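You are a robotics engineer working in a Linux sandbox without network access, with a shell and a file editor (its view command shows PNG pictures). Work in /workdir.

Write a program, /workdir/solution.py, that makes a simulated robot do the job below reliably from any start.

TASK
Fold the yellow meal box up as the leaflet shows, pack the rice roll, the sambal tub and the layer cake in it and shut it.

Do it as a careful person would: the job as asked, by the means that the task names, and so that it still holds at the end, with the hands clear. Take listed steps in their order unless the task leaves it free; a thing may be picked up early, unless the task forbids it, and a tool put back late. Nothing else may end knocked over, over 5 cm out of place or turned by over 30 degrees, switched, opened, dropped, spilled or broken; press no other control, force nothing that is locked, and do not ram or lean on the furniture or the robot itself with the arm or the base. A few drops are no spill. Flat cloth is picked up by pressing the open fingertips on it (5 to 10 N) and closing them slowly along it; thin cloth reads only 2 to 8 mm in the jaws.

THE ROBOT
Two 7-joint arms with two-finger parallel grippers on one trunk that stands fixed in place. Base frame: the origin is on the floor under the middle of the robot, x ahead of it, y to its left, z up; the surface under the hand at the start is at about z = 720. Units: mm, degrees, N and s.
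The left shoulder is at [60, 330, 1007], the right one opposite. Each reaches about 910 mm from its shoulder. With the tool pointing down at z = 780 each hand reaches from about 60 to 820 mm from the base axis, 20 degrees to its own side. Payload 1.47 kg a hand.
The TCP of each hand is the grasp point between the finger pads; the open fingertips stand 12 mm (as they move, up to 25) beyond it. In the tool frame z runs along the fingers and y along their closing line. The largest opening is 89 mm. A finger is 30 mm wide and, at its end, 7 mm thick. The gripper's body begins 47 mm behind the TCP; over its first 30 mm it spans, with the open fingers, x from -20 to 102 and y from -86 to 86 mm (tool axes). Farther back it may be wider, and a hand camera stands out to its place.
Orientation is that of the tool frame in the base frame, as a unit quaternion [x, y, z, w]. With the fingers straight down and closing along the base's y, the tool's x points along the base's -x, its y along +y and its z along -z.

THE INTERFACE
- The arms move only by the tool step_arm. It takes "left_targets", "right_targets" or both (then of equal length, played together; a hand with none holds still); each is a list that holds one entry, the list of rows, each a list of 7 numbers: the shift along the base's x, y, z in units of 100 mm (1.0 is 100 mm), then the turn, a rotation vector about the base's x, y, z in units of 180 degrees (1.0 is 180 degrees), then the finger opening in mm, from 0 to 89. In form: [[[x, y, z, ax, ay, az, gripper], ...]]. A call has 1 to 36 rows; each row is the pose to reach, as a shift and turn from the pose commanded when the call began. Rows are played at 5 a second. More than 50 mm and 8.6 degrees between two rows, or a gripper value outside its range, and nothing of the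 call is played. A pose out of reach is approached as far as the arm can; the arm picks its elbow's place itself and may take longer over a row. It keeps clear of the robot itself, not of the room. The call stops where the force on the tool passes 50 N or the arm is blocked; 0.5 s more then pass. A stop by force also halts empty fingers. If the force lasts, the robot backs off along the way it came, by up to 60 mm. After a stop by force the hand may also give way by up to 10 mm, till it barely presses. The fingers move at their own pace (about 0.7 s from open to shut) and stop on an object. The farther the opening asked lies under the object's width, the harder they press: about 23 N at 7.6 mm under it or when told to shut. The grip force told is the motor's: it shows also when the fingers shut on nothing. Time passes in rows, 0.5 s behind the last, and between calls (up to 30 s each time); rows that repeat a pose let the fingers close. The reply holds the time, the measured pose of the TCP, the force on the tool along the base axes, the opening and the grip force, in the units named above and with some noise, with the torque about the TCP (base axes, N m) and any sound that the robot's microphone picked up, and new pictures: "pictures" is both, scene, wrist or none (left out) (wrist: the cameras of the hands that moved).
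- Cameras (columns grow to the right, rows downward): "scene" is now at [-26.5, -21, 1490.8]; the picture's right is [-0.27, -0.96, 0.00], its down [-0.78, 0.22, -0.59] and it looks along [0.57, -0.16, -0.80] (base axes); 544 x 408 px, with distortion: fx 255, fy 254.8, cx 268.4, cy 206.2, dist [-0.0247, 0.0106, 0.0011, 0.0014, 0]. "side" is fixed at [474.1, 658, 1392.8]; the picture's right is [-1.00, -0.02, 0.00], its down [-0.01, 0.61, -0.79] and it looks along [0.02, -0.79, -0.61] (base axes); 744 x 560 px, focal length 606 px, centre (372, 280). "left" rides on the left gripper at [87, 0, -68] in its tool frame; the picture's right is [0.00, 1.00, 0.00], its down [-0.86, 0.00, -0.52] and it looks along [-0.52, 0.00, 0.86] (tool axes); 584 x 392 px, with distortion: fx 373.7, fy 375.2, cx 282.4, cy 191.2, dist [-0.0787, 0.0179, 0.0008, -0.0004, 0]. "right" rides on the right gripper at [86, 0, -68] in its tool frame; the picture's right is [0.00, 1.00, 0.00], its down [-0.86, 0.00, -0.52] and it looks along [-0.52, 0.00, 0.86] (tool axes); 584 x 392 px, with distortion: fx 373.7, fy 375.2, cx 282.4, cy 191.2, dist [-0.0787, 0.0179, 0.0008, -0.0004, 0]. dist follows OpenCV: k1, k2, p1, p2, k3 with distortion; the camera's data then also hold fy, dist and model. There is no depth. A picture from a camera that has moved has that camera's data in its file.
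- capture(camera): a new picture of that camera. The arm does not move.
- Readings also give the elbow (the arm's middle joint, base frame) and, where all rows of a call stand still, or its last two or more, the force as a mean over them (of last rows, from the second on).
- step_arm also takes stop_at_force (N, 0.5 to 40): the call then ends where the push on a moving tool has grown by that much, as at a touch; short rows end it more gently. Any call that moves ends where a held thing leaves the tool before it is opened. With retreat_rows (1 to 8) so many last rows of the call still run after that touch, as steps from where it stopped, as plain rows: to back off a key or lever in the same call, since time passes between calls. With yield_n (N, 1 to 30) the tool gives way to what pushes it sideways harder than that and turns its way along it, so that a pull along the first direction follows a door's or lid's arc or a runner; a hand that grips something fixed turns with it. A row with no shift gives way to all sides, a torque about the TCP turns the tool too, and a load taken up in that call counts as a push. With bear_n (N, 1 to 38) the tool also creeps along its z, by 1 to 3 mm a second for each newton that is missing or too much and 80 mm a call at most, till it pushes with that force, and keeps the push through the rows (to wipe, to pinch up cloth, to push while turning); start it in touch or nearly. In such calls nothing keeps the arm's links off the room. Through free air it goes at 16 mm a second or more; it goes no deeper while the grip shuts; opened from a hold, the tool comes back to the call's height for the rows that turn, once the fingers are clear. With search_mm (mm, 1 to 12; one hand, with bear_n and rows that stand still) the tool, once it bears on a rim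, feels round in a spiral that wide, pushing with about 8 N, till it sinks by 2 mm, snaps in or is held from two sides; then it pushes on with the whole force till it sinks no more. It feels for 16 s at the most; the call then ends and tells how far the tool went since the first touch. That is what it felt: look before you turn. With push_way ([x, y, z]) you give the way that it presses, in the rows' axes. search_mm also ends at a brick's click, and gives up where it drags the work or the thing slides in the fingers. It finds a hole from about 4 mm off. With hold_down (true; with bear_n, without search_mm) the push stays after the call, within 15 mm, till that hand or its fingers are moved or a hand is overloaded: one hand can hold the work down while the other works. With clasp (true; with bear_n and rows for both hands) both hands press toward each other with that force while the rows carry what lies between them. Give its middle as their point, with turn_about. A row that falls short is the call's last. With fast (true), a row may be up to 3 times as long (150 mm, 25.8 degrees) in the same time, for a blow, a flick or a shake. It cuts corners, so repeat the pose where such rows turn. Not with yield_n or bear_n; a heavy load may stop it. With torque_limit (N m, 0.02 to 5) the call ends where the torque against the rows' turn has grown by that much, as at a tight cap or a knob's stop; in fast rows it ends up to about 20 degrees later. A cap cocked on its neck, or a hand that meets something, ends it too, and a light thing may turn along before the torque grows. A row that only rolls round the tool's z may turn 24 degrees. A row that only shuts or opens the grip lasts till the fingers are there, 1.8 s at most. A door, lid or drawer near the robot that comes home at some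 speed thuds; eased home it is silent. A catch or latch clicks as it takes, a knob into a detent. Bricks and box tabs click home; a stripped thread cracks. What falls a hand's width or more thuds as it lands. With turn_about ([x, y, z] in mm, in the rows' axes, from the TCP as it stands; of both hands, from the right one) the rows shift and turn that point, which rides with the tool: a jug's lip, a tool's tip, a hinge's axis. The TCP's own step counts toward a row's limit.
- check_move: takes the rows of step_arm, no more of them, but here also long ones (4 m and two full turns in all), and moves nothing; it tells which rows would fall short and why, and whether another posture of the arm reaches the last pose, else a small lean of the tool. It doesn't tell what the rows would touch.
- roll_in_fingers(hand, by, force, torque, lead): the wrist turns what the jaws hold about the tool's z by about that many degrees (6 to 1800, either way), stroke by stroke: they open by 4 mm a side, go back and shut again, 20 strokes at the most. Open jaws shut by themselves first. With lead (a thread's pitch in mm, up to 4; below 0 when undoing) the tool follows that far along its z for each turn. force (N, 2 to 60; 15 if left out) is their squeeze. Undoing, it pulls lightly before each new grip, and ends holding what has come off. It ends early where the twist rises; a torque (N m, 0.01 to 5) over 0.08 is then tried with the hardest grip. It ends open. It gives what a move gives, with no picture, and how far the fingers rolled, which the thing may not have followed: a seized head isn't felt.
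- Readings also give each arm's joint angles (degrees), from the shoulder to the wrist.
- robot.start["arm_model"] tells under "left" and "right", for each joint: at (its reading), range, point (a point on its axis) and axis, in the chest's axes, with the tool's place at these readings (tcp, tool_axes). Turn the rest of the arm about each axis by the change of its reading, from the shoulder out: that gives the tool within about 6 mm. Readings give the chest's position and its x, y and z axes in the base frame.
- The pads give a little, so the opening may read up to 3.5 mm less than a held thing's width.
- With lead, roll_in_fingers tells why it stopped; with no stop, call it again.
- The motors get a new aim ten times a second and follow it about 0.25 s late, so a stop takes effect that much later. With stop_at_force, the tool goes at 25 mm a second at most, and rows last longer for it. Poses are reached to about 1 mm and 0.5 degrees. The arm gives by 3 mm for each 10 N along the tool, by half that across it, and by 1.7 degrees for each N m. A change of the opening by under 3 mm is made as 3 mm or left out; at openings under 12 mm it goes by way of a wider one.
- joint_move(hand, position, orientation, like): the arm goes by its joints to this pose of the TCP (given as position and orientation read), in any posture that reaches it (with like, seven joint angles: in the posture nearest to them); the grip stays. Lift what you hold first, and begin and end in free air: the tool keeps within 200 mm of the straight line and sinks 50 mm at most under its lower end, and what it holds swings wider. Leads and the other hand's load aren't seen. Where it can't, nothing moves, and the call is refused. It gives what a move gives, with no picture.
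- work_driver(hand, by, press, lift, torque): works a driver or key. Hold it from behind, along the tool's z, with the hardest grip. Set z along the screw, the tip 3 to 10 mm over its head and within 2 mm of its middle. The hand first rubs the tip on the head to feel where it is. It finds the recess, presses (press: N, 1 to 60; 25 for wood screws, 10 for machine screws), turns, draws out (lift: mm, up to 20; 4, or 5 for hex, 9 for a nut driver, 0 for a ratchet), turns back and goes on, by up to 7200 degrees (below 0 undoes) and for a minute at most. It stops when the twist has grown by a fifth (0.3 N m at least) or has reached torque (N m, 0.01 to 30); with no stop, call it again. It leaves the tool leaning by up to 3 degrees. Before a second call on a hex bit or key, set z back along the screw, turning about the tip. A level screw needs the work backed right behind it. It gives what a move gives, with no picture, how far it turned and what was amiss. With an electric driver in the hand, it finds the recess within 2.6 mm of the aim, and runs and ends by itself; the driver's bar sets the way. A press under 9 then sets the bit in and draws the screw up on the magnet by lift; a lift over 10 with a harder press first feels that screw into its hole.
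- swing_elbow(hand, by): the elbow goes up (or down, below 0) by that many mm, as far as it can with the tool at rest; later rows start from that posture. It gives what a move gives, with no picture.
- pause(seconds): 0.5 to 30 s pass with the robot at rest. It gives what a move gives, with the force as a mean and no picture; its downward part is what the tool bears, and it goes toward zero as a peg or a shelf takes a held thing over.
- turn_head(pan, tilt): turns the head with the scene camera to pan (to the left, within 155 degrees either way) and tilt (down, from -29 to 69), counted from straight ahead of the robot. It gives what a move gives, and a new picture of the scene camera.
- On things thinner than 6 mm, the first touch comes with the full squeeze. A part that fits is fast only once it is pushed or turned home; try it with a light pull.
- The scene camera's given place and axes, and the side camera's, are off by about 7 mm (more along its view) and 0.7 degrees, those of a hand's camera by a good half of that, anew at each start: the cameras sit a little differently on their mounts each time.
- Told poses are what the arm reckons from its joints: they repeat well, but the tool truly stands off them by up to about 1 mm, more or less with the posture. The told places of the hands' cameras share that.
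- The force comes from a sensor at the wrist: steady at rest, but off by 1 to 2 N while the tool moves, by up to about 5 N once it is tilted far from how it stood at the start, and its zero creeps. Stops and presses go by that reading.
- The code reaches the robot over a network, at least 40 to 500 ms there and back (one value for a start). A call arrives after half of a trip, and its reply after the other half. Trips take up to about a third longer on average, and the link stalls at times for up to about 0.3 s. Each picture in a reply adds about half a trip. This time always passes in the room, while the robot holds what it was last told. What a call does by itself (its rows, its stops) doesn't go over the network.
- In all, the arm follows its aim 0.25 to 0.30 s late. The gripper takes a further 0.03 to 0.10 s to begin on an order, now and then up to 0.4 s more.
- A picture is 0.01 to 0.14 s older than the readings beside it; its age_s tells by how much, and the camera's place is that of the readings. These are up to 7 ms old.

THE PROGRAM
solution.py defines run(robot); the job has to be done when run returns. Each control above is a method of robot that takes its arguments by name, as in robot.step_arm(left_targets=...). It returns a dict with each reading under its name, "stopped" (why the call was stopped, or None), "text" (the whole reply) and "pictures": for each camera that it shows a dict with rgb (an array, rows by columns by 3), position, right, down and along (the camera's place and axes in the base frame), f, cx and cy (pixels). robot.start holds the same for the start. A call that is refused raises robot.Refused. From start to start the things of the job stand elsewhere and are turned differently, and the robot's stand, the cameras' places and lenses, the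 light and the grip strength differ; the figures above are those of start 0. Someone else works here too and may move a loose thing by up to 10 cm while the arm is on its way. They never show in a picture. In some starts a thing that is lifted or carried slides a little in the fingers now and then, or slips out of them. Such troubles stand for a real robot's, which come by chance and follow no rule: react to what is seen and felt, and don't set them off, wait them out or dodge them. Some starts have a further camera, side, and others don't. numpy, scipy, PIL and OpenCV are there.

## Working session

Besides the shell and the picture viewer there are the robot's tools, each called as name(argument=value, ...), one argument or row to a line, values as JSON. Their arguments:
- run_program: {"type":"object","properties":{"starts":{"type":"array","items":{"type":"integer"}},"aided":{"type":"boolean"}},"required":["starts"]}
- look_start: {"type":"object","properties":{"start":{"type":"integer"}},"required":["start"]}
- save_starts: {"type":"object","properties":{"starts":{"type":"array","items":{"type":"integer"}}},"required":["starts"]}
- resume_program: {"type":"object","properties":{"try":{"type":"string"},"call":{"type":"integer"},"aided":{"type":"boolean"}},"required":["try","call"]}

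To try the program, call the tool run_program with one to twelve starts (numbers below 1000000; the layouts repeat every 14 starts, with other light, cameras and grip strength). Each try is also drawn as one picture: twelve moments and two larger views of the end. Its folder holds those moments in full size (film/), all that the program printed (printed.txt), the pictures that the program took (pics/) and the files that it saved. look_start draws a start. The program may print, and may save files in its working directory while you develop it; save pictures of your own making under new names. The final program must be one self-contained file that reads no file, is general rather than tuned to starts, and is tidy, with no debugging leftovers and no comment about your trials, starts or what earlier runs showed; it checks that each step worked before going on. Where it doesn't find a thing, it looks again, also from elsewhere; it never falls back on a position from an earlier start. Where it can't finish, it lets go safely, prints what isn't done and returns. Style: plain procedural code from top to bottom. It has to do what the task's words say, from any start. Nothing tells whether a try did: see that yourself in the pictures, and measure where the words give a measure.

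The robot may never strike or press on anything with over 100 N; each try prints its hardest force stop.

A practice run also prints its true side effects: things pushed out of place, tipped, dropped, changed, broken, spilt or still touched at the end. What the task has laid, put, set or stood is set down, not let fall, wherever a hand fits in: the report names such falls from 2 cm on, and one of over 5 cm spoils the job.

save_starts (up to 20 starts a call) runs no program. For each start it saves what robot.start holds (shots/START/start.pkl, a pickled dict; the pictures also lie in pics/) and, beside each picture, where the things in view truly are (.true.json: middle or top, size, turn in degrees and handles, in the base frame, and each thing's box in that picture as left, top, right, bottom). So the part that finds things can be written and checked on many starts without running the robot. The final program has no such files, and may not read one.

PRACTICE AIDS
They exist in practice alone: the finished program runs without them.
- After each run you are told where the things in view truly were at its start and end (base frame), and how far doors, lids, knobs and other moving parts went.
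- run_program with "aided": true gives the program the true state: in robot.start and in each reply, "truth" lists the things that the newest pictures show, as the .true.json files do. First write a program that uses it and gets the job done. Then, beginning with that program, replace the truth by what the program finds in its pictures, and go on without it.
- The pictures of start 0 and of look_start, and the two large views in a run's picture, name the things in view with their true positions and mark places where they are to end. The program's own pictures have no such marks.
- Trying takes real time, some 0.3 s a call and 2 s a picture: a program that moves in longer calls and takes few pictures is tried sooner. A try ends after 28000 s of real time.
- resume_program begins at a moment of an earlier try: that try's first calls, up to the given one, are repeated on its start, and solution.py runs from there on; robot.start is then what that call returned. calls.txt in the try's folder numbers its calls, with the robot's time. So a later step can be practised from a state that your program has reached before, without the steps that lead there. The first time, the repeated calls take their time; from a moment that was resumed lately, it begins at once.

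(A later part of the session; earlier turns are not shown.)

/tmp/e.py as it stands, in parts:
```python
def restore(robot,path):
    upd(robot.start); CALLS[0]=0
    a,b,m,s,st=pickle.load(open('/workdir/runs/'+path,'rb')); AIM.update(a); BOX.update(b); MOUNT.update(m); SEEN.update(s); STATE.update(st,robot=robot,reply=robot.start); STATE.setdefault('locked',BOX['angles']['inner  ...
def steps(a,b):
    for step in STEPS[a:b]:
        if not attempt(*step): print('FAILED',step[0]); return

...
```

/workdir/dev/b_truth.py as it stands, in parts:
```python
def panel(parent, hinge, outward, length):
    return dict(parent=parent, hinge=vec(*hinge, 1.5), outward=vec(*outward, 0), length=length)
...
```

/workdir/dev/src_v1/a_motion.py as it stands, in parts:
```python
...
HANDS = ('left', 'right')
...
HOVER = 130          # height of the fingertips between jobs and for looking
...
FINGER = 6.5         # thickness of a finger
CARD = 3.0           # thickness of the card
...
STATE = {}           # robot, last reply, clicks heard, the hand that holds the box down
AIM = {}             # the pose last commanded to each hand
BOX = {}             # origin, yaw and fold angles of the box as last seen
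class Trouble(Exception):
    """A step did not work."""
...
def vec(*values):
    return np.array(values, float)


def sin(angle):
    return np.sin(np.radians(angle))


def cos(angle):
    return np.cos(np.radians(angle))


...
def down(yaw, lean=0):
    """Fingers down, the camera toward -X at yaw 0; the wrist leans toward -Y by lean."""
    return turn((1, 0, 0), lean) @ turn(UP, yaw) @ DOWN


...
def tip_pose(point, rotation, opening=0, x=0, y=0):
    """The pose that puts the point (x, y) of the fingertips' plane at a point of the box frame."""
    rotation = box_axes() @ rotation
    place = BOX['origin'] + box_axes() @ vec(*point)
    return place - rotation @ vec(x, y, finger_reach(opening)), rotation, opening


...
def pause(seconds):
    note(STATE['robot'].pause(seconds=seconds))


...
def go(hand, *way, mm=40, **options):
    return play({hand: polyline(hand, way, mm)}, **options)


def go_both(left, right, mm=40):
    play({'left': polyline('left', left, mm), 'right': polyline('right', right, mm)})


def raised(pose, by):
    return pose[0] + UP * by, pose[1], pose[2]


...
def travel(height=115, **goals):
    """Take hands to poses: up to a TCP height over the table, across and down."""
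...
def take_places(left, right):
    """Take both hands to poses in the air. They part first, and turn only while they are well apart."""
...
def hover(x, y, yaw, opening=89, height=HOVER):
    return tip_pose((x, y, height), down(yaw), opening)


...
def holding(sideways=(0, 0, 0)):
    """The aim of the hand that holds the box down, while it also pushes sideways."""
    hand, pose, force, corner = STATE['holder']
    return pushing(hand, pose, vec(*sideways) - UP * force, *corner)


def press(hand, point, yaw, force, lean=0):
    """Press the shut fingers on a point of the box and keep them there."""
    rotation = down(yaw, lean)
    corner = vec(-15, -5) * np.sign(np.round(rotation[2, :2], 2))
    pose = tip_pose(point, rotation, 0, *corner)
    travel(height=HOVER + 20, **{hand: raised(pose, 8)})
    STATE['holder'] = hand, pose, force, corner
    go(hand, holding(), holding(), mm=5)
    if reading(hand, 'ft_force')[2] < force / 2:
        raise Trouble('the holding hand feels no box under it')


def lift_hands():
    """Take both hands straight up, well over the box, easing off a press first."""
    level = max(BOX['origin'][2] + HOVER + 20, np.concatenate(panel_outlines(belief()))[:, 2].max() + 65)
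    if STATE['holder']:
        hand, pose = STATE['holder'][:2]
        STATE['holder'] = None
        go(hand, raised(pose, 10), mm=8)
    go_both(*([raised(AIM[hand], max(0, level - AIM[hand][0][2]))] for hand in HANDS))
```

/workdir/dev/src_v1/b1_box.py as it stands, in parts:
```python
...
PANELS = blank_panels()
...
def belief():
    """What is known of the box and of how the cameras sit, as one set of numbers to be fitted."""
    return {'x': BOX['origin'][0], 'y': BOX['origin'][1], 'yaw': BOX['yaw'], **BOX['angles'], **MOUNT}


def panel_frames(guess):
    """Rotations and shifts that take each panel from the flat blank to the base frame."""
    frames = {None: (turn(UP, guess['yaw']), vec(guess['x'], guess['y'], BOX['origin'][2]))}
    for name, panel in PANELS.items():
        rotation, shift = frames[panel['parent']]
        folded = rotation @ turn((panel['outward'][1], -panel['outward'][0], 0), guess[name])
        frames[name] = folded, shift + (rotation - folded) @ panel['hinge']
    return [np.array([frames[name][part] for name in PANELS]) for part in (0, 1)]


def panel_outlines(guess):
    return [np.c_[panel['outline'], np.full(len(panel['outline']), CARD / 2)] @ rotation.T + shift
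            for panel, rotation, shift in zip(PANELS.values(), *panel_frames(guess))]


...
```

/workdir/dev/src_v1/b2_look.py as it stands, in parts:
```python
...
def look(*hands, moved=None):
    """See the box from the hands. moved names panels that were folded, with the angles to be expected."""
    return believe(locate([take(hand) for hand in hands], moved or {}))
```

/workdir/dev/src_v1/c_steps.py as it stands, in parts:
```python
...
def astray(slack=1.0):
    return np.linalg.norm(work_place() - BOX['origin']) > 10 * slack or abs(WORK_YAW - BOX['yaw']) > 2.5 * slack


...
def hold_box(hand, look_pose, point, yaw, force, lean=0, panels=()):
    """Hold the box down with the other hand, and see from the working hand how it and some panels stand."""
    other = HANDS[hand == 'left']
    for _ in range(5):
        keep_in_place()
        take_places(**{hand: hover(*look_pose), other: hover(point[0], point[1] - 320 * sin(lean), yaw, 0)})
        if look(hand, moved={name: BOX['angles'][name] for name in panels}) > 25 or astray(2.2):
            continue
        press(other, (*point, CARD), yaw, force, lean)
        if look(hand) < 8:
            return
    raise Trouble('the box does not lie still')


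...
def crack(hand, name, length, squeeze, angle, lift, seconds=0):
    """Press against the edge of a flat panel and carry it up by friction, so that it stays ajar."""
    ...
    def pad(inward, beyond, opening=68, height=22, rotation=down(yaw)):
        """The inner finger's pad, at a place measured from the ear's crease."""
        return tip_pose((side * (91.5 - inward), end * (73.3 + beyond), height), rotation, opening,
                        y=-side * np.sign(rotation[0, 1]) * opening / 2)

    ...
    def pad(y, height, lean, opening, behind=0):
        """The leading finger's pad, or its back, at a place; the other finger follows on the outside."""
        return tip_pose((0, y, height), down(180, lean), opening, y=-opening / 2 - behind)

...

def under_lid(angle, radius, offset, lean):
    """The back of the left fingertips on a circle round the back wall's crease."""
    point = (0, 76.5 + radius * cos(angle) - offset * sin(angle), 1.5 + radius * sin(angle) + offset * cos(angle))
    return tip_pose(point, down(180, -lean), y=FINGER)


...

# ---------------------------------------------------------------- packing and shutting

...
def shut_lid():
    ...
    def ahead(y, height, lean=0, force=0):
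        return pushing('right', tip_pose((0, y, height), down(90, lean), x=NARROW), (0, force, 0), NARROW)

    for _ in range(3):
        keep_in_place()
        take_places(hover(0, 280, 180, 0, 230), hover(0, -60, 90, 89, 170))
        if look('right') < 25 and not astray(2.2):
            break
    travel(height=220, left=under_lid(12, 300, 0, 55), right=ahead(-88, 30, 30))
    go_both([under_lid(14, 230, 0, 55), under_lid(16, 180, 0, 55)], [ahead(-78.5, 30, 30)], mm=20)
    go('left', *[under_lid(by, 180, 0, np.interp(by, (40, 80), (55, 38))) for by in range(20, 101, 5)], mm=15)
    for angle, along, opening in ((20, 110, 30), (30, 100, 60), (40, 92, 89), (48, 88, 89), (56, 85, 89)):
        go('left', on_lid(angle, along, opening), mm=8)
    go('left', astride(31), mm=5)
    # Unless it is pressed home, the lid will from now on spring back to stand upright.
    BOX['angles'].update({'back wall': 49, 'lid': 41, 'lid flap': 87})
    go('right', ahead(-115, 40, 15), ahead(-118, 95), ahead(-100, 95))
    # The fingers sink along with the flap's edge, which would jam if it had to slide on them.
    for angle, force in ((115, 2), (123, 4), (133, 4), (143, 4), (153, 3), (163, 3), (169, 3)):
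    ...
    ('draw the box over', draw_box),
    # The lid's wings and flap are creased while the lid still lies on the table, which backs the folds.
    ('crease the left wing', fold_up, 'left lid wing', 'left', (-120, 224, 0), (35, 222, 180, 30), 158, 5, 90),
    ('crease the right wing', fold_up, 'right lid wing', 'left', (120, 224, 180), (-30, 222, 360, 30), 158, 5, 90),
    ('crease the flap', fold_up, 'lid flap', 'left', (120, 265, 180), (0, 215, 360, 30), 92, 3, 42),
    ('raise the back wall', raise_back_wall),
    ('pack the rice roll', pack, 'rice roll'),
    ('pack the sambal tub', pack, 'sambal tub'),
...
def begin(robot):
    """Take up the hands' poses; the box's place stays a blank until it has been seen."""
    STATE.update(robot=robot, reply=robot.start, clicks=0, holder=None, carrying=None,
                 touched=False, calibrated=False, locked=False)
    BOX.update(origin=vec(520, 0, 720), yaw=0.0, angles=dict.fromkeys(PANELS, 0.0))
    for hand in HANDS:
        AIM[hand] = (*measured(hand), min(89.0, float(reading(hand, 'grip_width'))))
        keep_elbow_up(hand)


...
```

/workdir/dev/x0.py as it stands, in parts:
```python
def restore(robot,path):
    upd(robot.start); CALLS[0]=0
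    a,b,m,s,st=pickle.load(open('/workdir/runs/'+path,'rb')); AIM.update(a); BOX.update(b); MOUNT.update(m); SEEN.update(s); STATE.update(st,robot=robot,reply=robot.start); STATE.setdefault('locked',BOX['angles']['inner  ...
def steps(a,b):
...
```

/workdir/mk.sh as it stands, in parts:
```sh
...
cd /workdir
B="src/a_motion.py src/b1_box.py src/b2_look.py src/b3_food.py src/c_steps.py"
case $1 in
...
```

View /workdir/pics/leaf2.png

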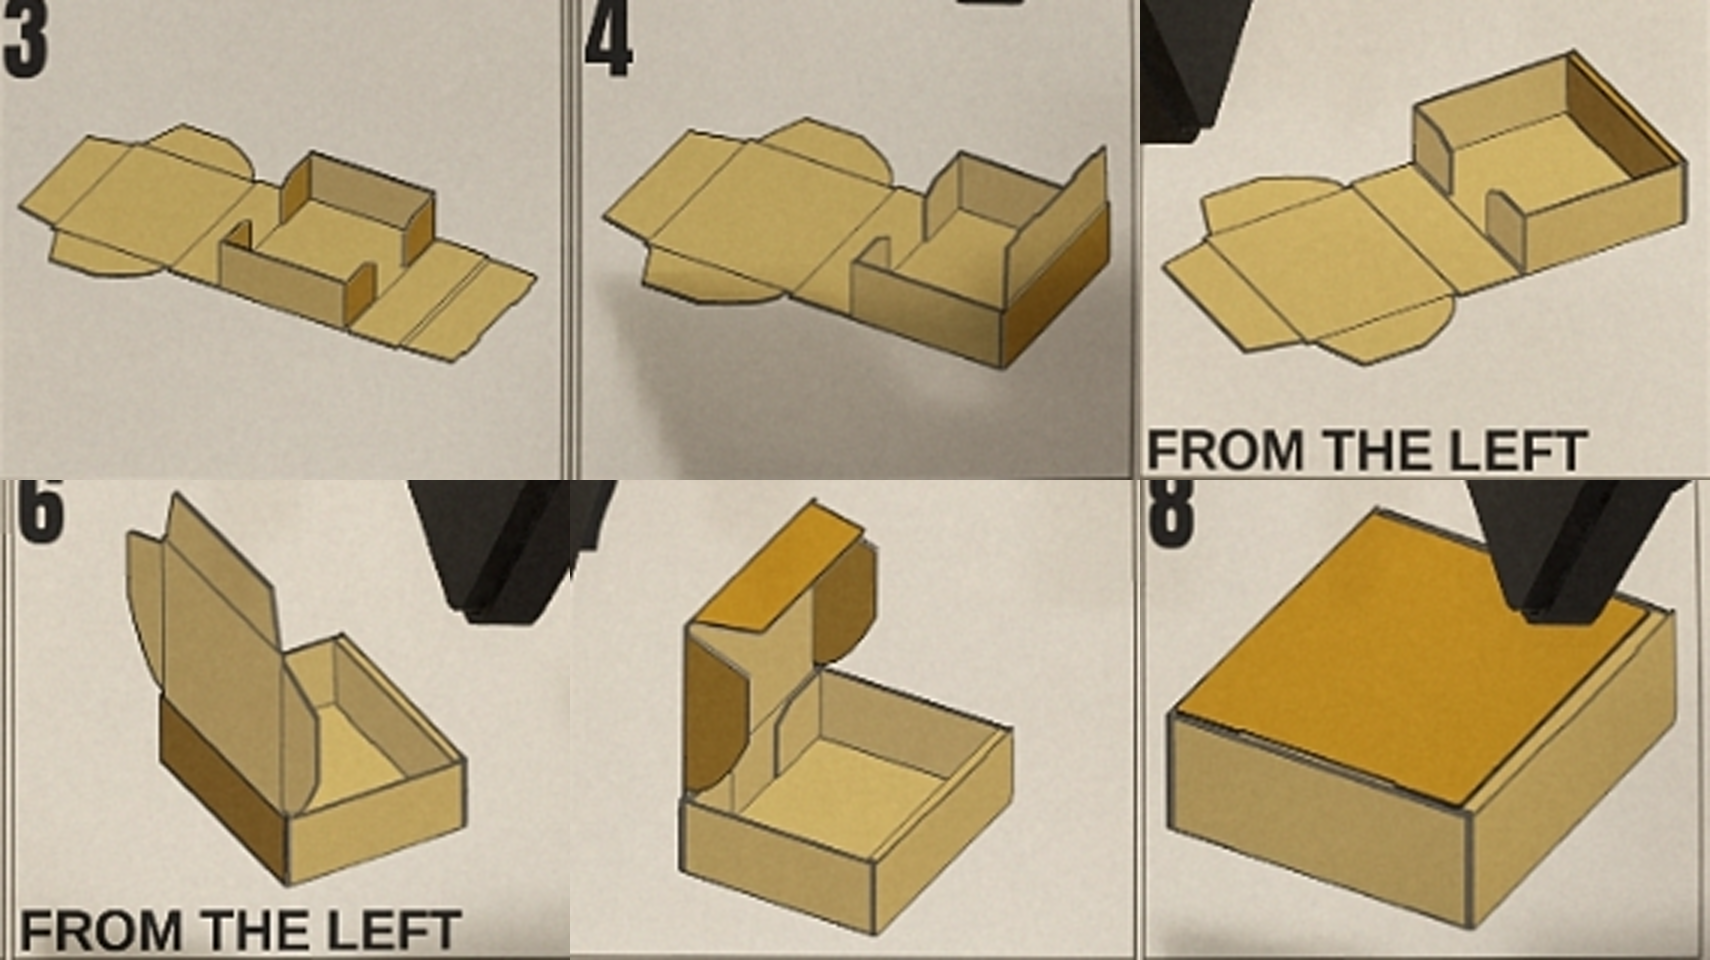

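```bash
cd /workdir; ls runs/046*; cat runs/046*/printed.txt | head -60; cat runs/065_start54/log.txt; grep -n "==" runs/065_start54/trace.txt; sed -n '/== crease the flap/,/== pack the rice/p' runs/065_start54/trace.txt | cut -c1-230
```

```text
calls.txt
comp.json
film
film.png
pics
printed.txt
q.txt
solution.py
9 up [-0.9, 296.6, 116.5] [0.5, 3.7, 1.3] Ls=90 Rs=91 Lbe=93 Rbe=95 F=90 T=90 I=90 B=12 Lid=20 Fl=4 box=[1, 0, 1],-15,0
10 rest [-0.4, 335.4, 2.0] [0.5, 0.2, 0.2] Ls=90 Rs=91 Lbe=93 Rbe=95 F=90 T=90 I=90 Lid=4 Fl=1 box=[1, 0, 1],-15,0
12 under [0.9, 324.2, 7.7] [0.1, 15.5, 2.1] Ls=90 Rs=91 Lbe=92 Rbe=95 F=90 T=90 I=90 Lid=4 Fl=2 box=[1, -3, 1],-16,0
13 15 [1.1, 309.2, 65.5] [1.8, 8.7, 3.3] Ls=90 Rs=91 Lbe=92 Rbe=95 F=90 T=90 I=90 Lid=20 Fl=10 box=[1, -3, 1],-16,0
14 30 [-0.2, 279.9, 119.8] [1.6, 3.3, 2.1] Ls=90 Rs=91 Lbe=92 Rbe=95 F=90 T=90 I=90 B=7 Lid=30 Fl=6 box=[1, -3, 1],-16,0
15 50 [-0.1, 224.6, 181.2] [-0.1, 1.2, 0.3] Ls=90 Rs=91 Lbe=92 Rbe=95 F=90 T=90 I=90 B=21 Lid=37 Fl=5 box=[1, -3, 1],-16,0
16 70 [0.2, 154.8, 221.2] [0.0, 1.0, 1.0] Ls=90 Rs=91 Lbe=92 Rbe=95 F=90 T=90 I=90 B=37 Lid=41 Fl=5 box=[1, -3, 1],-16,0
17 85 [-0.6, 95.0, 234.7] [-0.2, 1.1, 0.6] Ls=90 Rs=91 Lbe=92 Rbe=95 F=90 T=90 I=90 B=49 Lid=45 Fl=4 box=[1, -3, 1],-16,0
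18 95 [-0.5, 54.9, 234.0] [0.1, 1.2, 1.2] Ls=90 Rs=91 Lbe=92 Rbe=95 F=90 T=90 I=90 B=58 Lid=47 Fl=4 box=[1, -3, 1],-16,0
19 102 [-0.0, 27.1, 229.4] [-0.1, 0.8, 0.5] Ls=90 Rs=91 Lbe=92 Rbe=95 F=90 T=90 I=90 B=65 Lid=46 Fl=4 box=[1, -3, 1],-16,0
20 set [0.0, 27.4, 229.4] [0.1, 0.9, 0.6] Ls=90 Rs=91 Lbe=92 Rbe=95 F=90 T=90 I=90 B=65 Lid=46 Fl=4 box=[1, -3, 1],-16,0
22 rest [0.1, 340.4, 57.6] [0.1, 0.7, 0.8] Ls=90 Rs=91 Lbe=92 Rbe=95 F=90 T=90 I=90 B=6 Lid=21 Fl=1 box=[2, -3, 1],-16,0
25 free [-6.8, -12.6, 139.9] [0.1, -0.4, -0.3] Ls=90 Rs=91 Lbe=92 Rbe=95 F=90 T=90 I=90 B=6 Lid=21 Fl=1 box=[0, 0, 1],-16,0
27 40 [18.7, 191.4, 103.3] [0.6, -0.3, -0.1] Ls=90 Rs=91 Lbe=92 Rbe=95 F=90 T=90 I=90 B=6 Lid=21 Fl=1 box=[0, 0, 1],-16,0
28 30 [19.5, 205.7, 82.6] [0.2, 0.1, 0.0] Ls=90 Rs=91 Lbe=92 Rbe=95 F=90 T=90 I=90 B=6 Lid=21 Fl=1 box=[0, 0, 1],-16,0
29 20 [19.2, 216.6, 59.1] [0.1, -0.2, 0.0] Ls=90 Rs=91 Lbe=92 Rbe=95 F=90 T=90 I=90 B=6 Lid=21 Fl=1 box=[0, 0, 1],-16,0
30 10 [19.0, 223.5, 35.1] [0.2, -0.1, 0.2] Ls=90 Rs=91 Lbe=92 Rbe=95 F=90 T=90 I=90 B=6 Lid=18 Fl=1 box=[0, 1, 10],-16,6
31 3 [19.8, 224.3, 17.3] [-0.0, -0.2, 0.5] Ls=90 Rs=91 Lbe=92 Rbe=95 F=90 T=90 I=90 B=7 Lid=11 Fl=1 box=[-1, 2, 19],-16,10
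34 held [18.7, 218.6, 4.7] [-1.9, -4.9, 30.9] Ls=90 Rs=91 Lbe=92 Rbe=95 F=90 T=90 I=90 B=8 Lid=11 Fl=1 box=[0, 0, 37],-16,18
{'box': {'name': 'yellow meal box', 'centre': [489.0, -79.0, 757.0], 'size': [183.0, 153.0, 3.0], 'yaw': -16.0, 'tilt': 18, 'foot_top_z': [731.0, 782.0]}, 'rice roll': {'name': 'rice roll', 'centre': [539.0, -304.0, 738.0], 'size': [90.0, 39.0, 29.0], 'yaw': 25.0, 'tilt': 0, 'foot_top_z': [724.0, 753.0]}, 'inside': {'name': 'yellow meal box inside', 'top': [490.0, -77.0, 757.0], 'size': [156.0, 116.0], 'yaw': -16.0}, 'sambal tub': {'name': 'sambal tub', 'centre': [571.0, -372.0, 738.0], 'size': [47.0, 47.0, 28.0], 'yaw': 25.0, 'tilt': 0, 'foot_top_z': [724.0, 752.0]}, 'layer cake': {'name': 'layer cake', 'centre': [603.0, -440.0, 738.0], 'size': [60.0, 36.0, 28.0], 'yaw': 25.0, 'tilt': 0, 'foot_top_z': [724.0, 752.0]}, 'lid': {'name': 'yellow meal box lid', 'centre': [544.0, 115.0, 721.0], 'moves': 'turns', 'axis': [0.96, -0.27, 0.0], 'pivot': [524.0, 46.0, 721.0], 'now': 10.9, 'shut_open': [90.0, 0.0]}, 'right lid wing': {'name': 'yellow meal box right lid wing', 'centre': [650.0, 88.0, 722.0], 'handles': [[673.0, 96.0, 722.0]], 'moves': 'turns', 'axis': [-0.27, -0.96, 0.0], 'pivot': [628.0, 91.0, 721.0], 'now': 0.2, 'shut_open': [90.0, 0.0]}, 'lid flap': {'name': 'yellow meal box lid flap', 'centre': [570.0, 207.0, 722.0], 'handles': [[575.0, 224.0, 722.0]], 'moves': 'turns', 'axis': [0.96, -0.27, 0.0], 'pivot': [563.0, 183.0, 721.0], 'now': 1.3, 'shut_open': [90.0, 0.0]}, 'back wall': {'name': 'yellow meal box back wall', 'centre': [517.0, 18.0, 727.0], 'moves': 'turns', 'axis': [0.96, -0.27, 0.0], 'pivot': [509.0, -9.0, 732.0], 'now': 7.5, 'shut_open': [90.0, 0.0]}, 'right back ear': {'name': 'yellow meal box right back ear', 'centre': [569.0,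 -23.0, 761.0], 'handles': [[547.0, -20.0, 757.0]], 'moves': 'turns', 'axis': [0.06, 0.31, 0.95], 'pivot': [598.0, -28.0, 762.0], 'now': 94.8, 'shut_open': [90.0, 0.0]}, 'left lid wing': {'name': 'yellow meal box left lid wing', 'centre': [440.0, 147.0, 722.0], 'handles': [[425.0, 167.0, 722.0]], 'moves': 'turns', 'axis': [0.27, 0.96, 0.0], 'pivot': [460.0, 138.0, 721.0], 'now': 0.0, 'shut_open': [90.0, 0.0]}, 'left back ear': {'name': 'yellow meal box left back ear', 'centre': [451.0, 12.0, 761.0], 'handles': [[471.0, 2.0, 750.0]], 'moves': 'turns', 'axis': [-0.09, -0.3, -0.95], 'pivot': [423.0, 21.0, 762.0], 'now': 92.3, 'shut_open': [90.0, 0.0]}, 'right side': {'name': 'yellow meal box right side', 'centre': [579.0, -95.0, 784.0], 'moves': 'turns', 'axis': [-0.26, -0.91, 0.32], 'pivot': [577.0, -104.0, 757.0], 'now': 91.3, 'shut_open': [90.0, 0.0]}, 'left side': {'name': 'yellow meal box left side', 'centre': [404.0, -46.0, 784.0], 'moves': 'turns', 'axis': [0.26, 0.91, -0.32], 'pivot': [401.0, -54.0, 757.0], 'now': 90.5, 'shut_open': [90.0, 0.0]}, 'inner wall': {'name': 'yellow meal box inner wall', 'centre': [474.0, -134.0, 806.0], 'handles': [[472.0, -140.0, 787.0]], 'moves': 'turns', 'axis': [-0.96, 0.27, 0.0], 'pivot': [476.0, -126.0, 834.0], 'now': 89.7, 'shut_open': [90.0, 0.0]}, 'wall top': {'name': 'yellow meal box wall top', 'centre': [475.0, -129.0, 835.0], 'moves': 'turns', 'axis': [-0.96, 0.27, 0.0], 'pivot': [474.0, -132.0, 836.0], 'now': 89.6, 'shut_open': [90.0, 0.0]}, 'front wall': {'name': 'yellow meal box front wall', 'centre': [467.0, -159.0, 751.0], 'moves': 'turns', 'axis': [-0.96, 0.27, 0.0], 'pivot': [467.0, -159.0, 722.0], 'now': 89.5, 'shut_open': [90.0, 0.0]}}
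51 lay out the blank:  box=[-4, 2, 2],-0.4,0
71 ibrate the cameras:  box=[-2, 1, 2],-0.4,0
93 d up the left side: Ls=90 Lfe=-28 Lbe=-28 box=[-2, 2, 1],-0.4,0
113  up the right side: Ls=90 Rs=92 Lfe=-28 Rfe=-33 Lbe=-28 Rbe=-33 box=[0, 1, 1],-0.2,0
141  in the front ears: Ls=87 Rs=92 Lfe=94 Rfe=92 Lbe=-28 Rbe=-33 T=1 I=1 box=[-1, 0, 2],0.1,0
170 d in the back ears: Ls=91 Rs=92 Lfe=94 Rfe=92 Lbe=92 Rbe=92 T=1 I=1 box=[0, 2, 2],0.1,0
222 ock the front wall: Ls=91 Rs=91 Lfe=90 Rfe=90 Lbe=92 Rbe=92 F=90 T=91 I=89 box=[-1, 2, 1],0.1,0
242 draw the box over: Ls=91 Rs=91 Lfe=90 Rfe=90 Lbe=92 Rbe=92 F=90 T=90 I=90 box=[-1, 1, 2],-0.0,0
262 ease the left wing: Ls=91 Rs=91 Lfe=90 Rfe=90 Lbe=92 Rbe=92 F=90 T=90 I=90 Lw=94 box=[-2, 2, 2],-0.2,0
284 ase the right wing: Ls=91 Rs=91 Lfe=90 Rfe=90 Lbe=92 Rbe=92 F=90 T=90 I=90 Lw=94 Rw=97 box=[-1, 2, 2],-0.2,0
307 crease the flap: Ls=91 Rs=91 Lfe=90 Rfe=90 Lbe=92 Rbe=92 F=90 T=90 I=90 Lw=94 Rw=97 Fl=54 box=[-1, 2, 2],-0.3,0
325 aise the back wall: Ls=91 Rs=91 Lfe=90 Rfe=90 Lbe=92 Rbe=92 F=90 T=89 I=90 B=30 Lid=14 Lw=94 Rw=97 Fl=54 box=[-1, 2, 1],-0.3,0
349 pack the rice roll: Ls=91 Rs=91 Lfe=90 Rfe=90 Lbe=92 Rbe=92 F=90 T=89 I=90 B=30 Lw=94 Rw=97 Fl=54 box=[-2, 0, 1],-0.2,0
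372 ack the sambal tub: Ls=91 Rs=91 Lfe=90 Rfe=90 Lbe=92 Rbe=92 F=90 T=89 I=90 B=30 Lw=94 Rw=97 Fl=54 box=[-2, 0, 1],-0.3,0
396 ack the layer cake: Ls=91 Rs=91 Lfe=90 Rfe=90 Lbe=92 Rbe=92 F=90 T=89 I=90 B=30 Lw=94 Rw=97 Fl=54 box=[-2, 0, 1],-0.3,0
434 shut the lid: Ls=91 Rs=91 Lfe=90 Rfe=90 Lbe=91 Rbe=91 F=90 T=89 I=90 B=88 Lid=94 Lw=94 Rw=97 Fl=86 box=[-1, 2, 1],-0.1,0
2:== lay out the blank
42:== calibrate the cameras
57:== fold up the left side
77:== fold up the right side
95:== fold in the front ears
120:== fold in the back ears
146:== fold and lock the front wall
195:== draw the box over
212:== crease the left wing
230:== crease the right wing
250:== crease the flap
271:== raise the back wall
287:== pack the rice roll
307:== pack the sambal tub
326:== pack the layer cake
346:== shut the lid
== crease the flap
285 543s lift_hands<take_places l[121,224,129]F[0,0,0]g89/0 r[-30,226,13]F[0,1,0]g0/17 Ls=91 Rs=91 Lfe=90 Rfe=90 Lbe=92 Rbe=92 F=90 T=90 I=90 Lw=94 Rw=97 box=[0, 1, 2],-0.2,0  
286 545s lift_hands<take_places l[121,224,137]F[0,0,0]g89/0 r[-29,226,126]F[1,1,0]g0/17 Ls=91 Rs=91 Lfe=90 Rfe=90 Lbe=92 Rbe=92 F=90 T=90 I=90 Lw=94 Rw=97 box=[0, 1, 2],-0.2,0  
287 548s take_places<hold_box l[94,338,137]F[0,0,0]g89/0 r[27,-6,127]F[0,0,0]g0/17 Ls=91 Rs=91 Lfe=90 Rfe=90 Lbe=92 Rbe=92 F=90 T=90 I=90 Lw=94 Rw=97 box=[0, 1, 2],-0.2,0  
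288 550s travel<take_places l[102,341,129]F[0,0,0]g89/0 r[18,-21,128]F[0,0,0]g0/17 Ls=91 Rs=91 Lfe=90 Rfe=90 Lbe=92 Rbe=92 F=90 T=90 I=90 Lw=94 Rw=97 box=[0, 1, 2],-0.2,0  
289 551s keep_elbow_up<travel l[102,341,129]F[0,0,0]g89/0 r[18,-21,128]F[0,0,0]g0/17 Ls=91 Rs=91 Lfe=90 Rfe=90 Lbe=92 Rbe=92 F=90 T=90 I=90 Lw=94 Rw=97 box=[0, 1, 2],-0.2,0 right hand out of reach, approached as far as the arm can
290 552s take_places<hold_box l[121,265,129]F[0,0,0]g89/0 r[-1,55,128]F[0,0,0]g0/17 Ls=91 Rs=91 Lfe=90 Rfe=90 Lbe=92 Rbe=92 F=90 T=90 I=90 Lw=94 Rw=97 box=[0, 1, 2],-0.2,0  
292 556s travel<press l[121,265,129]F[0,0,0]g89/0 r[-1,219,11]F[0,1,-1]g0/16 Ls=91 Rs=91 Lfe=90 Rfe=90 Lbe=92 Rbe=92 F=90 T=90 I=90 Lw=94 Rw=97 box=[0, 0, 2],-0.3,0  
293 557s keep_elbow_up<travel l[121,265,129]F[0,0,0]g89/0 r[0,219,12]F[0,1,-1]g0/17 Ls=91 Rs=91 Lfe=90 Rfe=90 Lbe=92 Rbe=92 F=90 T=90 I=90 Lw=94 Rw=97 box=[0, 0, 2],-0.3,0 right hand out of reach, approached as far as the arm can:
294 559s press<hold_box l[120,264,130]F[0,0,0]g89/0 r[-1,217,3]F[-2,-4,30]g0/16 Ls=91 Rs=91 Lfe=90 Rfe=90 Lbe=92 Rbe=92 F=90 T=90 I=90 Lw=94 Rw=97 box=[0, 1, 2],-0.3,0  
296 564s travel<crack l[0,351,7]F[1,0,0]g0/17 r[-1,217,3]F[-3,-5,30]g0/16 Ls=91 Rs=91 Lfe=90 Rfe=90 Lbe=92 Rbe=92 F=90 T=90 I=90 Lw=94 Rw=97 box=[0, 1, 2],-0.3,0  
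297 565s keep_elbow_up<travel l[0,351,7]F[0,0,0]g0/17 r[-1,217,3]F[-2,-4,30]g0/16 Ls=91 Rs=91 Lfe=90 Rfe=90 Lbe=92 Rbe=92 F=90 T=90 I=90 Lw=94 Rw=97 box=[0, 1, 2],-0.3,0 left hand out of reach, approached as far as the arm can: ro
298 566s crack<fold_up l[-1,344,-2]F[0,0,0]g0/17 r[-1,217,3]F[-2,-4,30]g0/17 Ls=91 Rs=91 Lfe=90 Rfe=90 Lbe=92 Rbe=92 F=90 T=90 I=90 Lw=94 Rw=97 box=[0, 1, 2],-0.3,0  
299 568s crack<fold_up l[0,343,-2]F[0,18,0]g0/15 r[-1,217,3]F[-2,-10,30]g0/17 Ls=91 Rs=91 Lfe=90 Rfe=90 Lbe=92 Rbe=92 F=90 T=90 I=90 Lw=94 Rw=97 Fl=1 box=[0, 1, 2],-0.3,0  
300 570s crack<fold_up l[0,335,25]F[-1,16,6]g0/15 r[-1,217,3]F[-1,-10,30]g0/17 Ls=91 Rs=91 Lfe=90 Rfe=90 Lbe=92 Rbe=92 F=90 T=90 I=90 Lw=94 Rw=97 Fl=34 box=[0, 1, 2],-0.3,0  
301 571s crack<fold_up l[0,352,3]F[0,0,0]g0/18 r[-1,217,3]F[-2,-4,30]g0/16 Ls=91 Rs=91 Lfe=90 Rfe=90 Lbe=92 Rbe=92 F=90 T=90 I=90 Lw=94 Rw=97 Fl=13 box=[0, 1, 2],-0.3,0  
302 575s bend<fold_up l[2,306,30]F[0,4,1]g0/15 r[-1,217,3]F[-2,-4,30]g0/16 Ls=91 Rs=91 Lfe=90 Rfe=90 Lbe=92 Rbe=92 F=90 T=90 I=90 Lw=94 Rw=97 Fl=77 box=[0, 1, 2],-0.3,0  
303 578s bend<fold_up l[0,290,40]F[0,3,0]g0/15 r[-1,217,3]F[-2,-4,30]g0/17 Ls=91 Rs=91 Lfe=90 Rfe=90 Lbe=92 Rbe=92 F=90 T=90 I=90 Lw=94 Rw=97 Fl=97 box=[0, 1, 2],-0.3,0  
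304 581s pause<bend l[0,290,40]F[0,3,0]g0/15 r[-1,217,3]F[-2,-4,30]g0/17 Ls=91 Rs=91 Lfe=90 Rfe=90 Lbe=92 Rbe=92 F=90 T=90 I=90 Lw=94 Rw=97 Fl=97 box=[0, 1, 2],-0.3,0  
305 584s bend<fold_up l[0,348,69]F[0,0,0]g0/17 r[-1,217,3]F[-2,-4,30]g0/17 Ls=91 Rs=91 Lfe=90 Rfe=90 Lbe=92 Rbe=92 F=90 T=90 I=90 Lw=94 Rw=97 Fl=54 box=[0, 1, 2],-0.3,0  
306 588s travel<fold_up l[121,264,129]F[1,0,0]g88/0 r[-1,217,3]F[-2,-4,30]g0/17 Ls=91 Rs=91 Lfe=90 Rfe=90 Lbe=92 Rbe=92 F=90 T=90 I=90 Lw=94 Rw=97 Fl=54 box=[0, 1, 2],-0.3,0  
== raise the back wall
308 590s lift_hands<take_places l[121,265,128]F[0,0,0]g88/0 r[-1,219,13]F[0,1,-1]g0/17 Ls=91 Rs=91 Lfe=90 Rfe=90 Lbe=92 Rbe=92 F=90 T=90 I=90 Lw=94 Rw=97 Fl=54 box=[-1, 1, 2],-0.3,0  
309 592s lift_hands<take_places l[121,265,136]F[0,0,-1]g88/0 r[-1,219,127]F[0,0,-1]g0/17 Ls=91 Rs=91 Lfe=90 Rfe=90 Lbe=92 Rbe=92 F=90 T=90 I=90 Lw=94 Rw=97 Fl=54 box=[-1, 1, 2],-0.3,0  
310 594s take_places<hold_box l[115,288,137]F[0,0,0]g88/0 r[65,-52,127]F[0,1,-1]g0/17 Ls=91 Rs=91 Lfe=90 Rfe=90 Lbe=92 Rbe=92 F=90 T=90 I=90 Lw=94 Rw=97 Fl=54 box=[-1, 1, 2],-0.3,0  
311 602s travel<take_places l[112,287,168]F[0,0,0]g88/0 r[16,-74,128]F[0,0,0]g0/17 Ls=91 Rs=91 Lfe=90 Rfe=90 Lbe=92 Rbe=92 F=90 T=90 I=90 Lw=94 Rw=97 Fl=54 box=[-1, 1, 2],-0.3,0  
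312 604s travel<take_places l[112,287,168]F[0,0,0]g88/0 r[13,-78,129]F[0,0,0]g0/16 Ls=91 Rs=91 Lfe=90 Rfe=90 Lbe=92 Rbe=92 F=90 T=90 I=90 Lw=94 Rw=97 Fl=54 box=[-1, 1, 2],-0.3,0  
313 606s take_places<hold_box l[126,236,169]F[0,0,-1]g88/0 r[0,-25,129]F[0,0,0]g0/16 Ls=91 Rs=91 Lfe=90 Rfe=90 Lbe=92 Rbe=92 F=90 T=90 I=90 Lw=94 Rw=97 Fl=54 box=[-1, 1, 2],-0.3,0  
315 609s travel<press l[126,236,168]F[0,1,0]g88/0 r[0,-26,9]F[0,0,0]g0/17 Ls=91 Rs=91 Lfe=90 Rfe=90 Lbe=92 Rbe=92 F=90 T=90 I=90 Lw=94 Rw=97 Fl=54 box=[0, 1, 2],-0.4,0  
316 611s press<hold_box l[126,236,169]F[0,1,0]g88/0 r[-1,-27,3]F[-4,-3,25]g0/15 Ls=91 Rs=91 Lfe=90 Rfe=90 Lbe=92 Rbe=92 F=90 T=90 I=90 Lw=94 Rw=97 Fl=54 box=[0, 1, 1],-0.4,0  
318 614s travel<raise_back_wall l[1,343,8]F[0,0,0]g0/17 r[-1,-27,3]F[-5,-3,25]g0/15 Ls=91 Rs=91 Lfe=90 Rfe=90 Lbe=92 Rbe=92 F=90 T=90 I=90 Lw=94 Rw=97 Fl=54 box=[0, 1, 1],-0.5,0  
319 616s raise_back_wall<attempt l[0,294,8]F[0,2,-1]g0/17 r[-1,-27,3]F[-5,-3,25]g0/15 Ls=91 Rs=91 Lfe=90 Rfe=90 Lbe=92 Rbe=92 F=90 T=90 I=90 Lid=2 Lw=94 Rw=97 Fl=58 box=[0, 1, 1],-0.5,0  
320 621s raise_back_wall<attempt l[0,52,208]F[0,0,3]g0/18 r[-1,-27,3]F[-4,-3,25]g0/16 Ls=91 Rs=91 Lfe=90 Rfe=90 Lbe=92 Rbe=92 F=90 T=89 I=90 B=82 Lid=14 Lw=94 Rw=97 Fl=75 box=[0, 1, 1],-0.5,0  
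321 626s pause<raise_back_wall l[0,52,208]F[0,1,3]g0/17 r[-1,-27,3]F[-4,-3,25]g0/15 Ls=91 Rs=91 Lfe=90 Rfe=90 Lbe=92 Rbe=92 F=90 T=89 I=90 B=83 Lid=14 Lw=94 Rw=97 Fl=75 box=[0, 1, 1],-0.5,0  
322 632s raise_back_wall<attempt l[1,375,58]F[0,0,0]g0/18 r[-1,-27,3]F[-4,-3,25]g0/15 Ls=91 Rs=91 Lfe=90 Rfe=90 Lbe=92 Rbe=92 F=90 T=89 I=90 B=30 Lid=14 Lw=94 Rw=97 Fl=54 box=[-1, 2, 1],-0.5,0  
323 635s travel<raise_back_wall l[126,190,200]F[0,0,0]g88/0 r[-1,-27,3]F[-4,-3,25]g0/15 Ls=91 Rs=91 Lfe=90 Rfe=90 Lbe=92 Rbe=92 F=90 T=89 I=90 B=30 Lid=14 Lw=94 Rw=97 Fl=54 box=[-1, 2, 1],-0.5,0  
324 644s pause<raise_back_wall l[126,190,199]F[0,0,0]g88/0 r[-1,-27,3]F[-3,-3,24]g0/15 Ls=91 Rs=91 Lfe=90 Rfe=90 Lbe=92 Rbe=92 F=90 T=89 I=90 B=30 Lid=14 Lw=94 Rw=97 Fl=54 box=[-1, 2, 1],-0.5,0  
== pack the rice roll
```

```bash
cd /workdir; python3 - <<'EOF'
import re
def sub(path, old, new, count=1):
    s=open(path).read(); assert s.count(old)>=1, (path, old); 
    if count==1: assert s.count(old)==1, (path, old, s.count(old))
    open(path,'w').write(s.replace(old,new))
A='src/a_motion.py'; B='src/b1_box.py'; C='src/c_steps.py'
sub(A,'''def press(hand, point, yaw, force, lean=0):
    """Press the shut fingers on a point of the box and keep them there."""
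    rotation = down(yaw, lean)
    corner = vec(-15, -5) * np.sign(np.round(rotation[2, :2], 2))
    pose = tip_pose(point, rotation, 0, *corner)
    travel(height=HOVER + 20, **{hand: raised(pose, 8)})
    STATE['holder'] = hand, pose, force, corner
    go(hand, holding(), holding(), mm=5)
''','''def lid_rise():
    """How high the middle of the open lid stands over the table when nothing holds it down."""
    return 150 * np.tan(np.radians(np.clip(BOX['angles']['back wall'] + BOX['angles']['lid'], 0, 45)))


def press(hand, point, yaw, force, lean=0):
    """Press the shut fingers on a point of the box and keep them there. On the lid, that tips the tray up."""
    rotation = down(yaw, lean)
    corner = vec(-15, -5) * np.sign(np.round(rotation[2, :2], 2))
    pose, on_lid = tip_pose(point, rotation, 0, *corner), point[1] > PANELS['lid']['hinge'][1]
    travel(height=HOVER + 20 + on_lid * lid_rise() / 2, **{hand: raised(pose, 8 + on_lid * lid_rise())})
    STATE.update(holder=(hand, pose, force, corner), tipped=on_lid)
    if on_lid:
        go(hand, raised(pose, 8), mm=8)
    go(hand, holding(), holding(), mm=5)
''')
sub(A,'''    level = max(BOX['origin'][2] + HOVER + 20, np.concatenate(panel_outlines(belief()))[:, 2].max() + 65)
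    if STATE['holder']:
        hand, pose = STATE['holder'][:2]
        STATE['holder'] = None
        go(hand, raised(pose, 10), mm=8)
    go_both(*([raised(AIM[hand], max(0, level - AIM[hand][0][2]))] for hand in HANDS))
''','''    def lifted(hand):
        return raised(AIM[hand], max(0, level - AIM[hand][0][2]))

    holder, tipped = STATE['holder'], STATE['tipped']
    STATE.update(holder=None, tipped=False)
    level = max(BOX['origin'][2] + HOVER + 20, np.concatenate(panel_outlines(belief()))[:, 2].max() + 65)
    if tipped:
        go('left', lifted('left'))
    if holder:
        go(holder[0], raised(holder[1], 10 + tipped * lid_rise()), mm=8)
    go_both([lifted('left')], [lifted('right')])
''')
sub(B,'''        frames[name] = folded, shift + (rotation - folded) @ panel['hinge']
    return [np.array([frames[name][part] for name in PANELS]) for part in (0, 1)]
''','''        frames[name] = folded, shift + (rotation - folded) @ panel['hinge']
    rotations, shifts = (np.array([frames[name][part] for name in PANELS]) for part in (0, 1))
    if not STATE['tipped']:
        return rotations, shifts
    # While the lid is held down, it is the lid that lies as in the flat blank.
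    back = frames[None][0] @ frames['lid'][0].T
    return back @ rotations, (shifts - frames['lid'][1]) @ back.T + frames[None][1]
''')
sub(C,'''        take_places(**{hand: hover(*look_pose), other: hover(point[0], point[1] - 320 * sin(lean), yaw, 0)})
        if look(hand, moved={name: BOX['angles'][name] for name in panels}) > 25 or astray(2.2):
            continue
        press(other, (*point, CARD), yaw, force, lean)
        if look(hand) < 8:
            return
''','''        take_places(**{hand: raised(hover(*look_pose), lid_rise() * 0.8),
                       other: hover(point[0], point[1] - 320 * sin(lean), yaw, 0)})
        if look(hand, moved={name: BOX['angles'][name] for name in panels}) > 25 or astray(2.2):
            continue
        press(other, (*point, CARD), yaw, force, lean)
        if STATE['tipped']:
            go(hand, hover(*look_pose))
        if look(hand) < 8:
            return
''')
s=open(C).read()
i=s.index('def under_lid('); j=s.index('# ---------------------------------------------------------------- packing')
s=s[:i]+'''def under_lid(angle, radius, lean, opening=0):
    """The left hand on a circle round the back wall's crease: the back of its shut tips, or its lower pad."""
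    point = (0, 76.5 + radius * cos(angle), 1.5 + radius * sin(angle))
    return tip_pose(point, down(180, -lean), opening, y=-opening / 2 if opening else FINGER)


def raise_back_wall():
    """Get a finger under the lid's far edge, lift it until the back wall stands, and let it sink to stand open."""
    angles = BOX['angles']
    if angles['lid flap'] < 15:
        hold_box('left', (120, 265, 180), (0, 215), 360, 28, 30)
        crack('left', 'lid flap', PANELS['lid flap']['length'], 16, 36, 4, seconds=2)
        BOX['angles']['lid flap'] = 20
    hold_box('left', (125, 235, 180, 89, 170), (0, -25), 90, 20, panels=['back wall', 'lid flap'])
    if BOX['angles']['lid flap'] < 15:
        raise Trouble("the lid's edge falls flat again")
    first = max(0, BOX['angles']['back wall']) + 1.5
    travel(height=200, left=under_lid(first, 270, 42, 89))
    go('left', under_lid(first, 240, 42, 89), mm=8)
    # A push along the card would fold the lid's crease, so the finger slides in only once the lid is well up.
    go('left', *[under_lid(by, np.interp(by - first, (4, 24, 50), (240, 235, 218)), 42, 89)
                 for by in np.linspace(first, 97, 33)], mm=15)
    pause(4)
    go('left', *[under_lid(by, 218, 42, 89) for by in range(85, 24, -10)], under_lid(29, 290, 42, 89), mm=20)
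    travel(height=220, left=hover(125, 190, 180, 89, 200))
    pause(8)
    look('left', moved={'back wall': 25, 'lid': 0})
    if BOX['angles']['back wall'] < 17:
        raise Trouble('the back wall falls flat again')


'''+s[j:]
s=s.replace("under_lid(12, 300, 0, 55)","under_lid(12, 300, 55)").replace("under_lid(14, 230, 0, 55), under_lid(16, 180, 0, 55)","under_lid(14, 230, 55), under_lid(16, 180, 55)").replace("under_lid(by, 180, 0, np.interp","under_lid(by, 180, np.interp")
s=s.replace("""    # The lid's wings and flap are creased while the lid still lies on the table, which backs the folds.
""","""    ('raise the back wall', raise_back_wall),
""").replace("""92, 3, 42),
    ('raise the back wall', raise_back_wall),
""","""92, 3, 42),
""").replace("('crease the left wing'","('fold the left wing'").replace("('crease the right wing'","('fold the right wing'").replace("('crease the flap'","('fold the flap'")
s=s.replace("touched=False, calibrated=False, locked=False)","touched=False, calibrated=False, locked=False, tipped=False)")
s=s.replace("    angles = BOX['angles']\n    if angles['lid flap'] < 15:","    if BOX['angles']['lid flap'] < 15:")
open(C,'w').write(s)
x=open('dev/x0.py').read()
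if 'tipped' not in x:
    x=x.replace("STATE.setdefault('locked'","STATE.setdefault('tipped',False); STATE.setdefault('locked'"); open('dev/x0.py','w').write(x)
EOF
diff -r dev/src_v1 src | head -150
cat > /tmp/m.py <<'EOF'
def run(robot):
    restore(robot,'065_start54/state242.pkl')
    steps(8,12)
    lift_hands(); look('left',moved={'back wall':25,'lid':0})
EOF
cat dev/x0.py /tmp/m.py > /tmp/e.py; ./mk.sh aid /tmp/e.py
```

```text
diff -r dev/src_v1/a_motion.py src/a_motion.py
279a280,284
> def lid_rise():
>     """How high the middle of the open lid stands over the table when nothing holds it down."""
>     return 150 * np.tan(np.radians(np.clip(BOX['angles']['back wall'] + BOX['angles']['lid'], 0, 45)))
> 
> 
281c286
<     """Press the shut fingers on a point of the box and keep them there."""
---
>     """Press the shut fingers on a point of the box and keep them there. On the lid, that tips the tray up."""
284,286c289,293
<     pose = tip_pose(point, rotation, 0, *corner)
<     travel(height=HOVER + 20, **{hand: raised(pose, 8)})
<     STATE['holder'] = hand, pose, force, corner
---
>     pose, on_lid = tip_pose(point, rotation, 0, *corner), point[1] > PANELS['lid']['hinge'][1]
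>     travel(height=HOVER + 20 + on_lid * lid_rise() / 2, **{hand: raised(pose, 8 + on_lid * lid_rise())})
>     STATE.update(holder=(hand, pose, force, corner), tipped=on_lid)
>     if on_lid:
>         go(hand, raised(pose, 8), mm=8)
293a301,305
>     def lifted(hand):
>         return raised(AIM[hand], max(0, level - AIM[hand][0][2]))
> 
>     holder, tipped = STATE['holder'], STATE['tipped']
>     STATE.update(holder=None, tipped=False)
295,299c307,311
<     if STATE['holder']:
<         hand, pose = STATE['holder'][:2]
<         STATE['holder'] = None
<         go(hand, raised(pose, 10), mm=8)
<     go_both(*([raised(AIM[hand], max(0, level - AIM[hand][0][2]))] for hand in HANDS))
---
>     if tipped:
>         go('left', lifted('left'))
>     if holder:
>         go(holder[0], raised(holder[1], 10 + tipped * lid_rise()), mm=8)
>     go_both([lifted('left')], [lifted('right')])
diff -r dev/src_v1/b1_box.py src/b1_box.py
75c75,80
<     return [np.array([frames[name][part] for name in PANELS]) for part in (0, 1)]
---
>     rotations, shifts = (np.array([frames[name][part] for name in PANELS]) for part in (0, 1))
>     if not STATE['tipped']:
>         return rotations, shifts
>     # While the lid is held down, it is the lid that lies as in the flat blank.
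>     back = frames[None][0] @ frames['lid'][0].T
>     return back @ rotations, (shifts - frames['lid'][1]) @ back.T + frames[None][1]
diff -r dev/src_v1/c_steps.py src/c_steps.py
118c118,119
<         take_places(**{hand: hover(*look_pose), other: hover(point[0], point[1] - 320 * sin(lean), yaw, 0)})
---
>         take_places(**{hand: raised(hover(*look_pose), lid_rise() * 0.8),
>                        other: hover(point[0], point[1] - 320 * sin(lean), yaw, 0)})
121a123,124
>         if STATE['tipped']:
>             go(hand, hover(*look_pose))
298,301c301,304
< def under_lid(angle, radius, offset, lean):
<     """The back of the left fingertips on a circle round the back wall's crease."""
<     point = (0, 76.5 + radius * cos(angle) - offset * sin(angle), 1.5 + radius * sin(angle) + offset * cos(angle))
<     return tip_pose(point, down(180, -lean), y=FINGER)
---
> def under_lid(angle, radius, lean, opening=0):
>     """The left hand on a circle round the back wall's crease: the back of its shut tips, or its lower pad."""
>     point = (0, 76.5 + radius * cos(angle), 1.5 + radius * sin(angle))
>     return tip_pose(point, down(180, -lean), opening, y=-opening / 2 if opening else FINGER)
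305,309c308,321
<     """Lift the lid under its flap until the back wall stands, and let it sink back to stand open."""
<     hold_box('left', (125, 235, 180, 89, 170), (0, -25), 90, 20, panels=['back wall'])
<     travel(height=200, left=under_lid(0, 260, 11, 38))
<     go('left', under_lid(0, 211, 11, 38), mm=12)
<     go('left', *[under_lid(by, 211, 11, 38) for by in range(3, 98, 4)], mm=15)
---
>     """Get a finger under the lid's far edge, lift it until the back wall stands, and let it sink to stand open."""
>     if BOX['angles']['lid flap'] < 15:
>         hold_box('left', (120, 265, 180), (0, 215), 360, 28, 30)
>         crack('left', 'lid flap', PANELS['lid flap']['length'], 16, 36, 4, seconds=2)
>         BOX['angles']['lid flap'] = 20
>     hold_box('left', (125, 235, 180, 89, 170), (0, -25), 90, 20, panels=['back wall', 'lid flap'])
>     if BOX['angles']['lid flap'] < 15:
>         raise Trouble("the lid's edge falls flat again")
>     first = max(0, BOX['angles']['back wall']) + 1.5
>     travel(height=200, left=under_lid(first, 270, 42, 89))
>     go('left', under_lid(first, 240, 42, 89), mm=8)
>     # A push along the card would fold the lid's crease, so the finger slides in only once the lid is well up.
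>     go('left', *[under_lid(by, np.interp(by - first, (4, 24, 50), (240, 235, 218)), 42, 89)
>                  for by in np.linspace(first, 97, 33)], mm=15)
311,312c323
<     go('left', *[under_lid(by, 211, 11, 38) for by in range(85, 24, -10)], under_lid(12, 235, 0, 45),
<        under_lid(12, 300, 0, 45), mm=20)
---
>     go('left', *[under_lid(by, 218, 42, 89) for by in range(85, 24, -10)], under_lid(29, 290, 42, 89), mm=20)
476,478c487,489
<     travel(height=220, left=under_lid(12, 300, 0, 55), right=ahead(-88, 30, 30))
<     go_both([under_lid(14, 230, 0, 55), under_lid(16, 180, 0, 55)], [ahead(-78.5, 30, 30)], mm=20)
<     go('left', *[under_lid(by, 180, 0, np.interp(by, (40, 80), (55, 38))) for by in range(20, 101, 5)], mm=15)
---
>     travel(height=220, left=under_lid(12, 300, 55), right=ahead(-88, 30, 30))
>     go_both([under_lid(14, 230, 55), under_lid(16, 180, 55)], [ahead(-78.5, 30, 30)], mm=20)
>     go('left', *[under_lid(by, 180, np.interp(by, (40, 80), (55, 38))) for by in range(20, 101, 5)], mm=15)
515,518d525
<     # The lid's wings and flap are creased while the lid still lies on the table, which backs the folds.
<     ('crease the left wing', fold_up, 'left lid wing', 'left', (-120, 224, 0), (35, 222, 180, 30), 158, 5, 90),
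<     ('crease the right wing', fold_up, 'right lid wing', 'left', (120, 224, 180), (-30, 222, 360, 30), 158, 5, 90),
<     ('crease the flap', fold_up, 'lid flap', 'left', (120, 265, 180), (0, 215, 360, 30), 92, 3, 42),
519a527,529
>     ('fold the left wing', fold_up, 'left lid wing', 'left', (-120, 224, 0), (35, 222, 180, 30), 158, 5, 90),
>     ('fold the right wing', fold_up, 'right lid wing', 'left', (120, 224, 180), (-30, 222, 360, 30), 158, 5, 90),
>     ('fold the flap', fold_up, 'lid flap', 'left', (120, 265, 180), (0, 215, 360, 30), 92, 3, 42),
557c567
<                  touched=False, calibrated=False, locked=False)
---
>                  touched=False, calibrated=False, locked=False, tipped=False)
```

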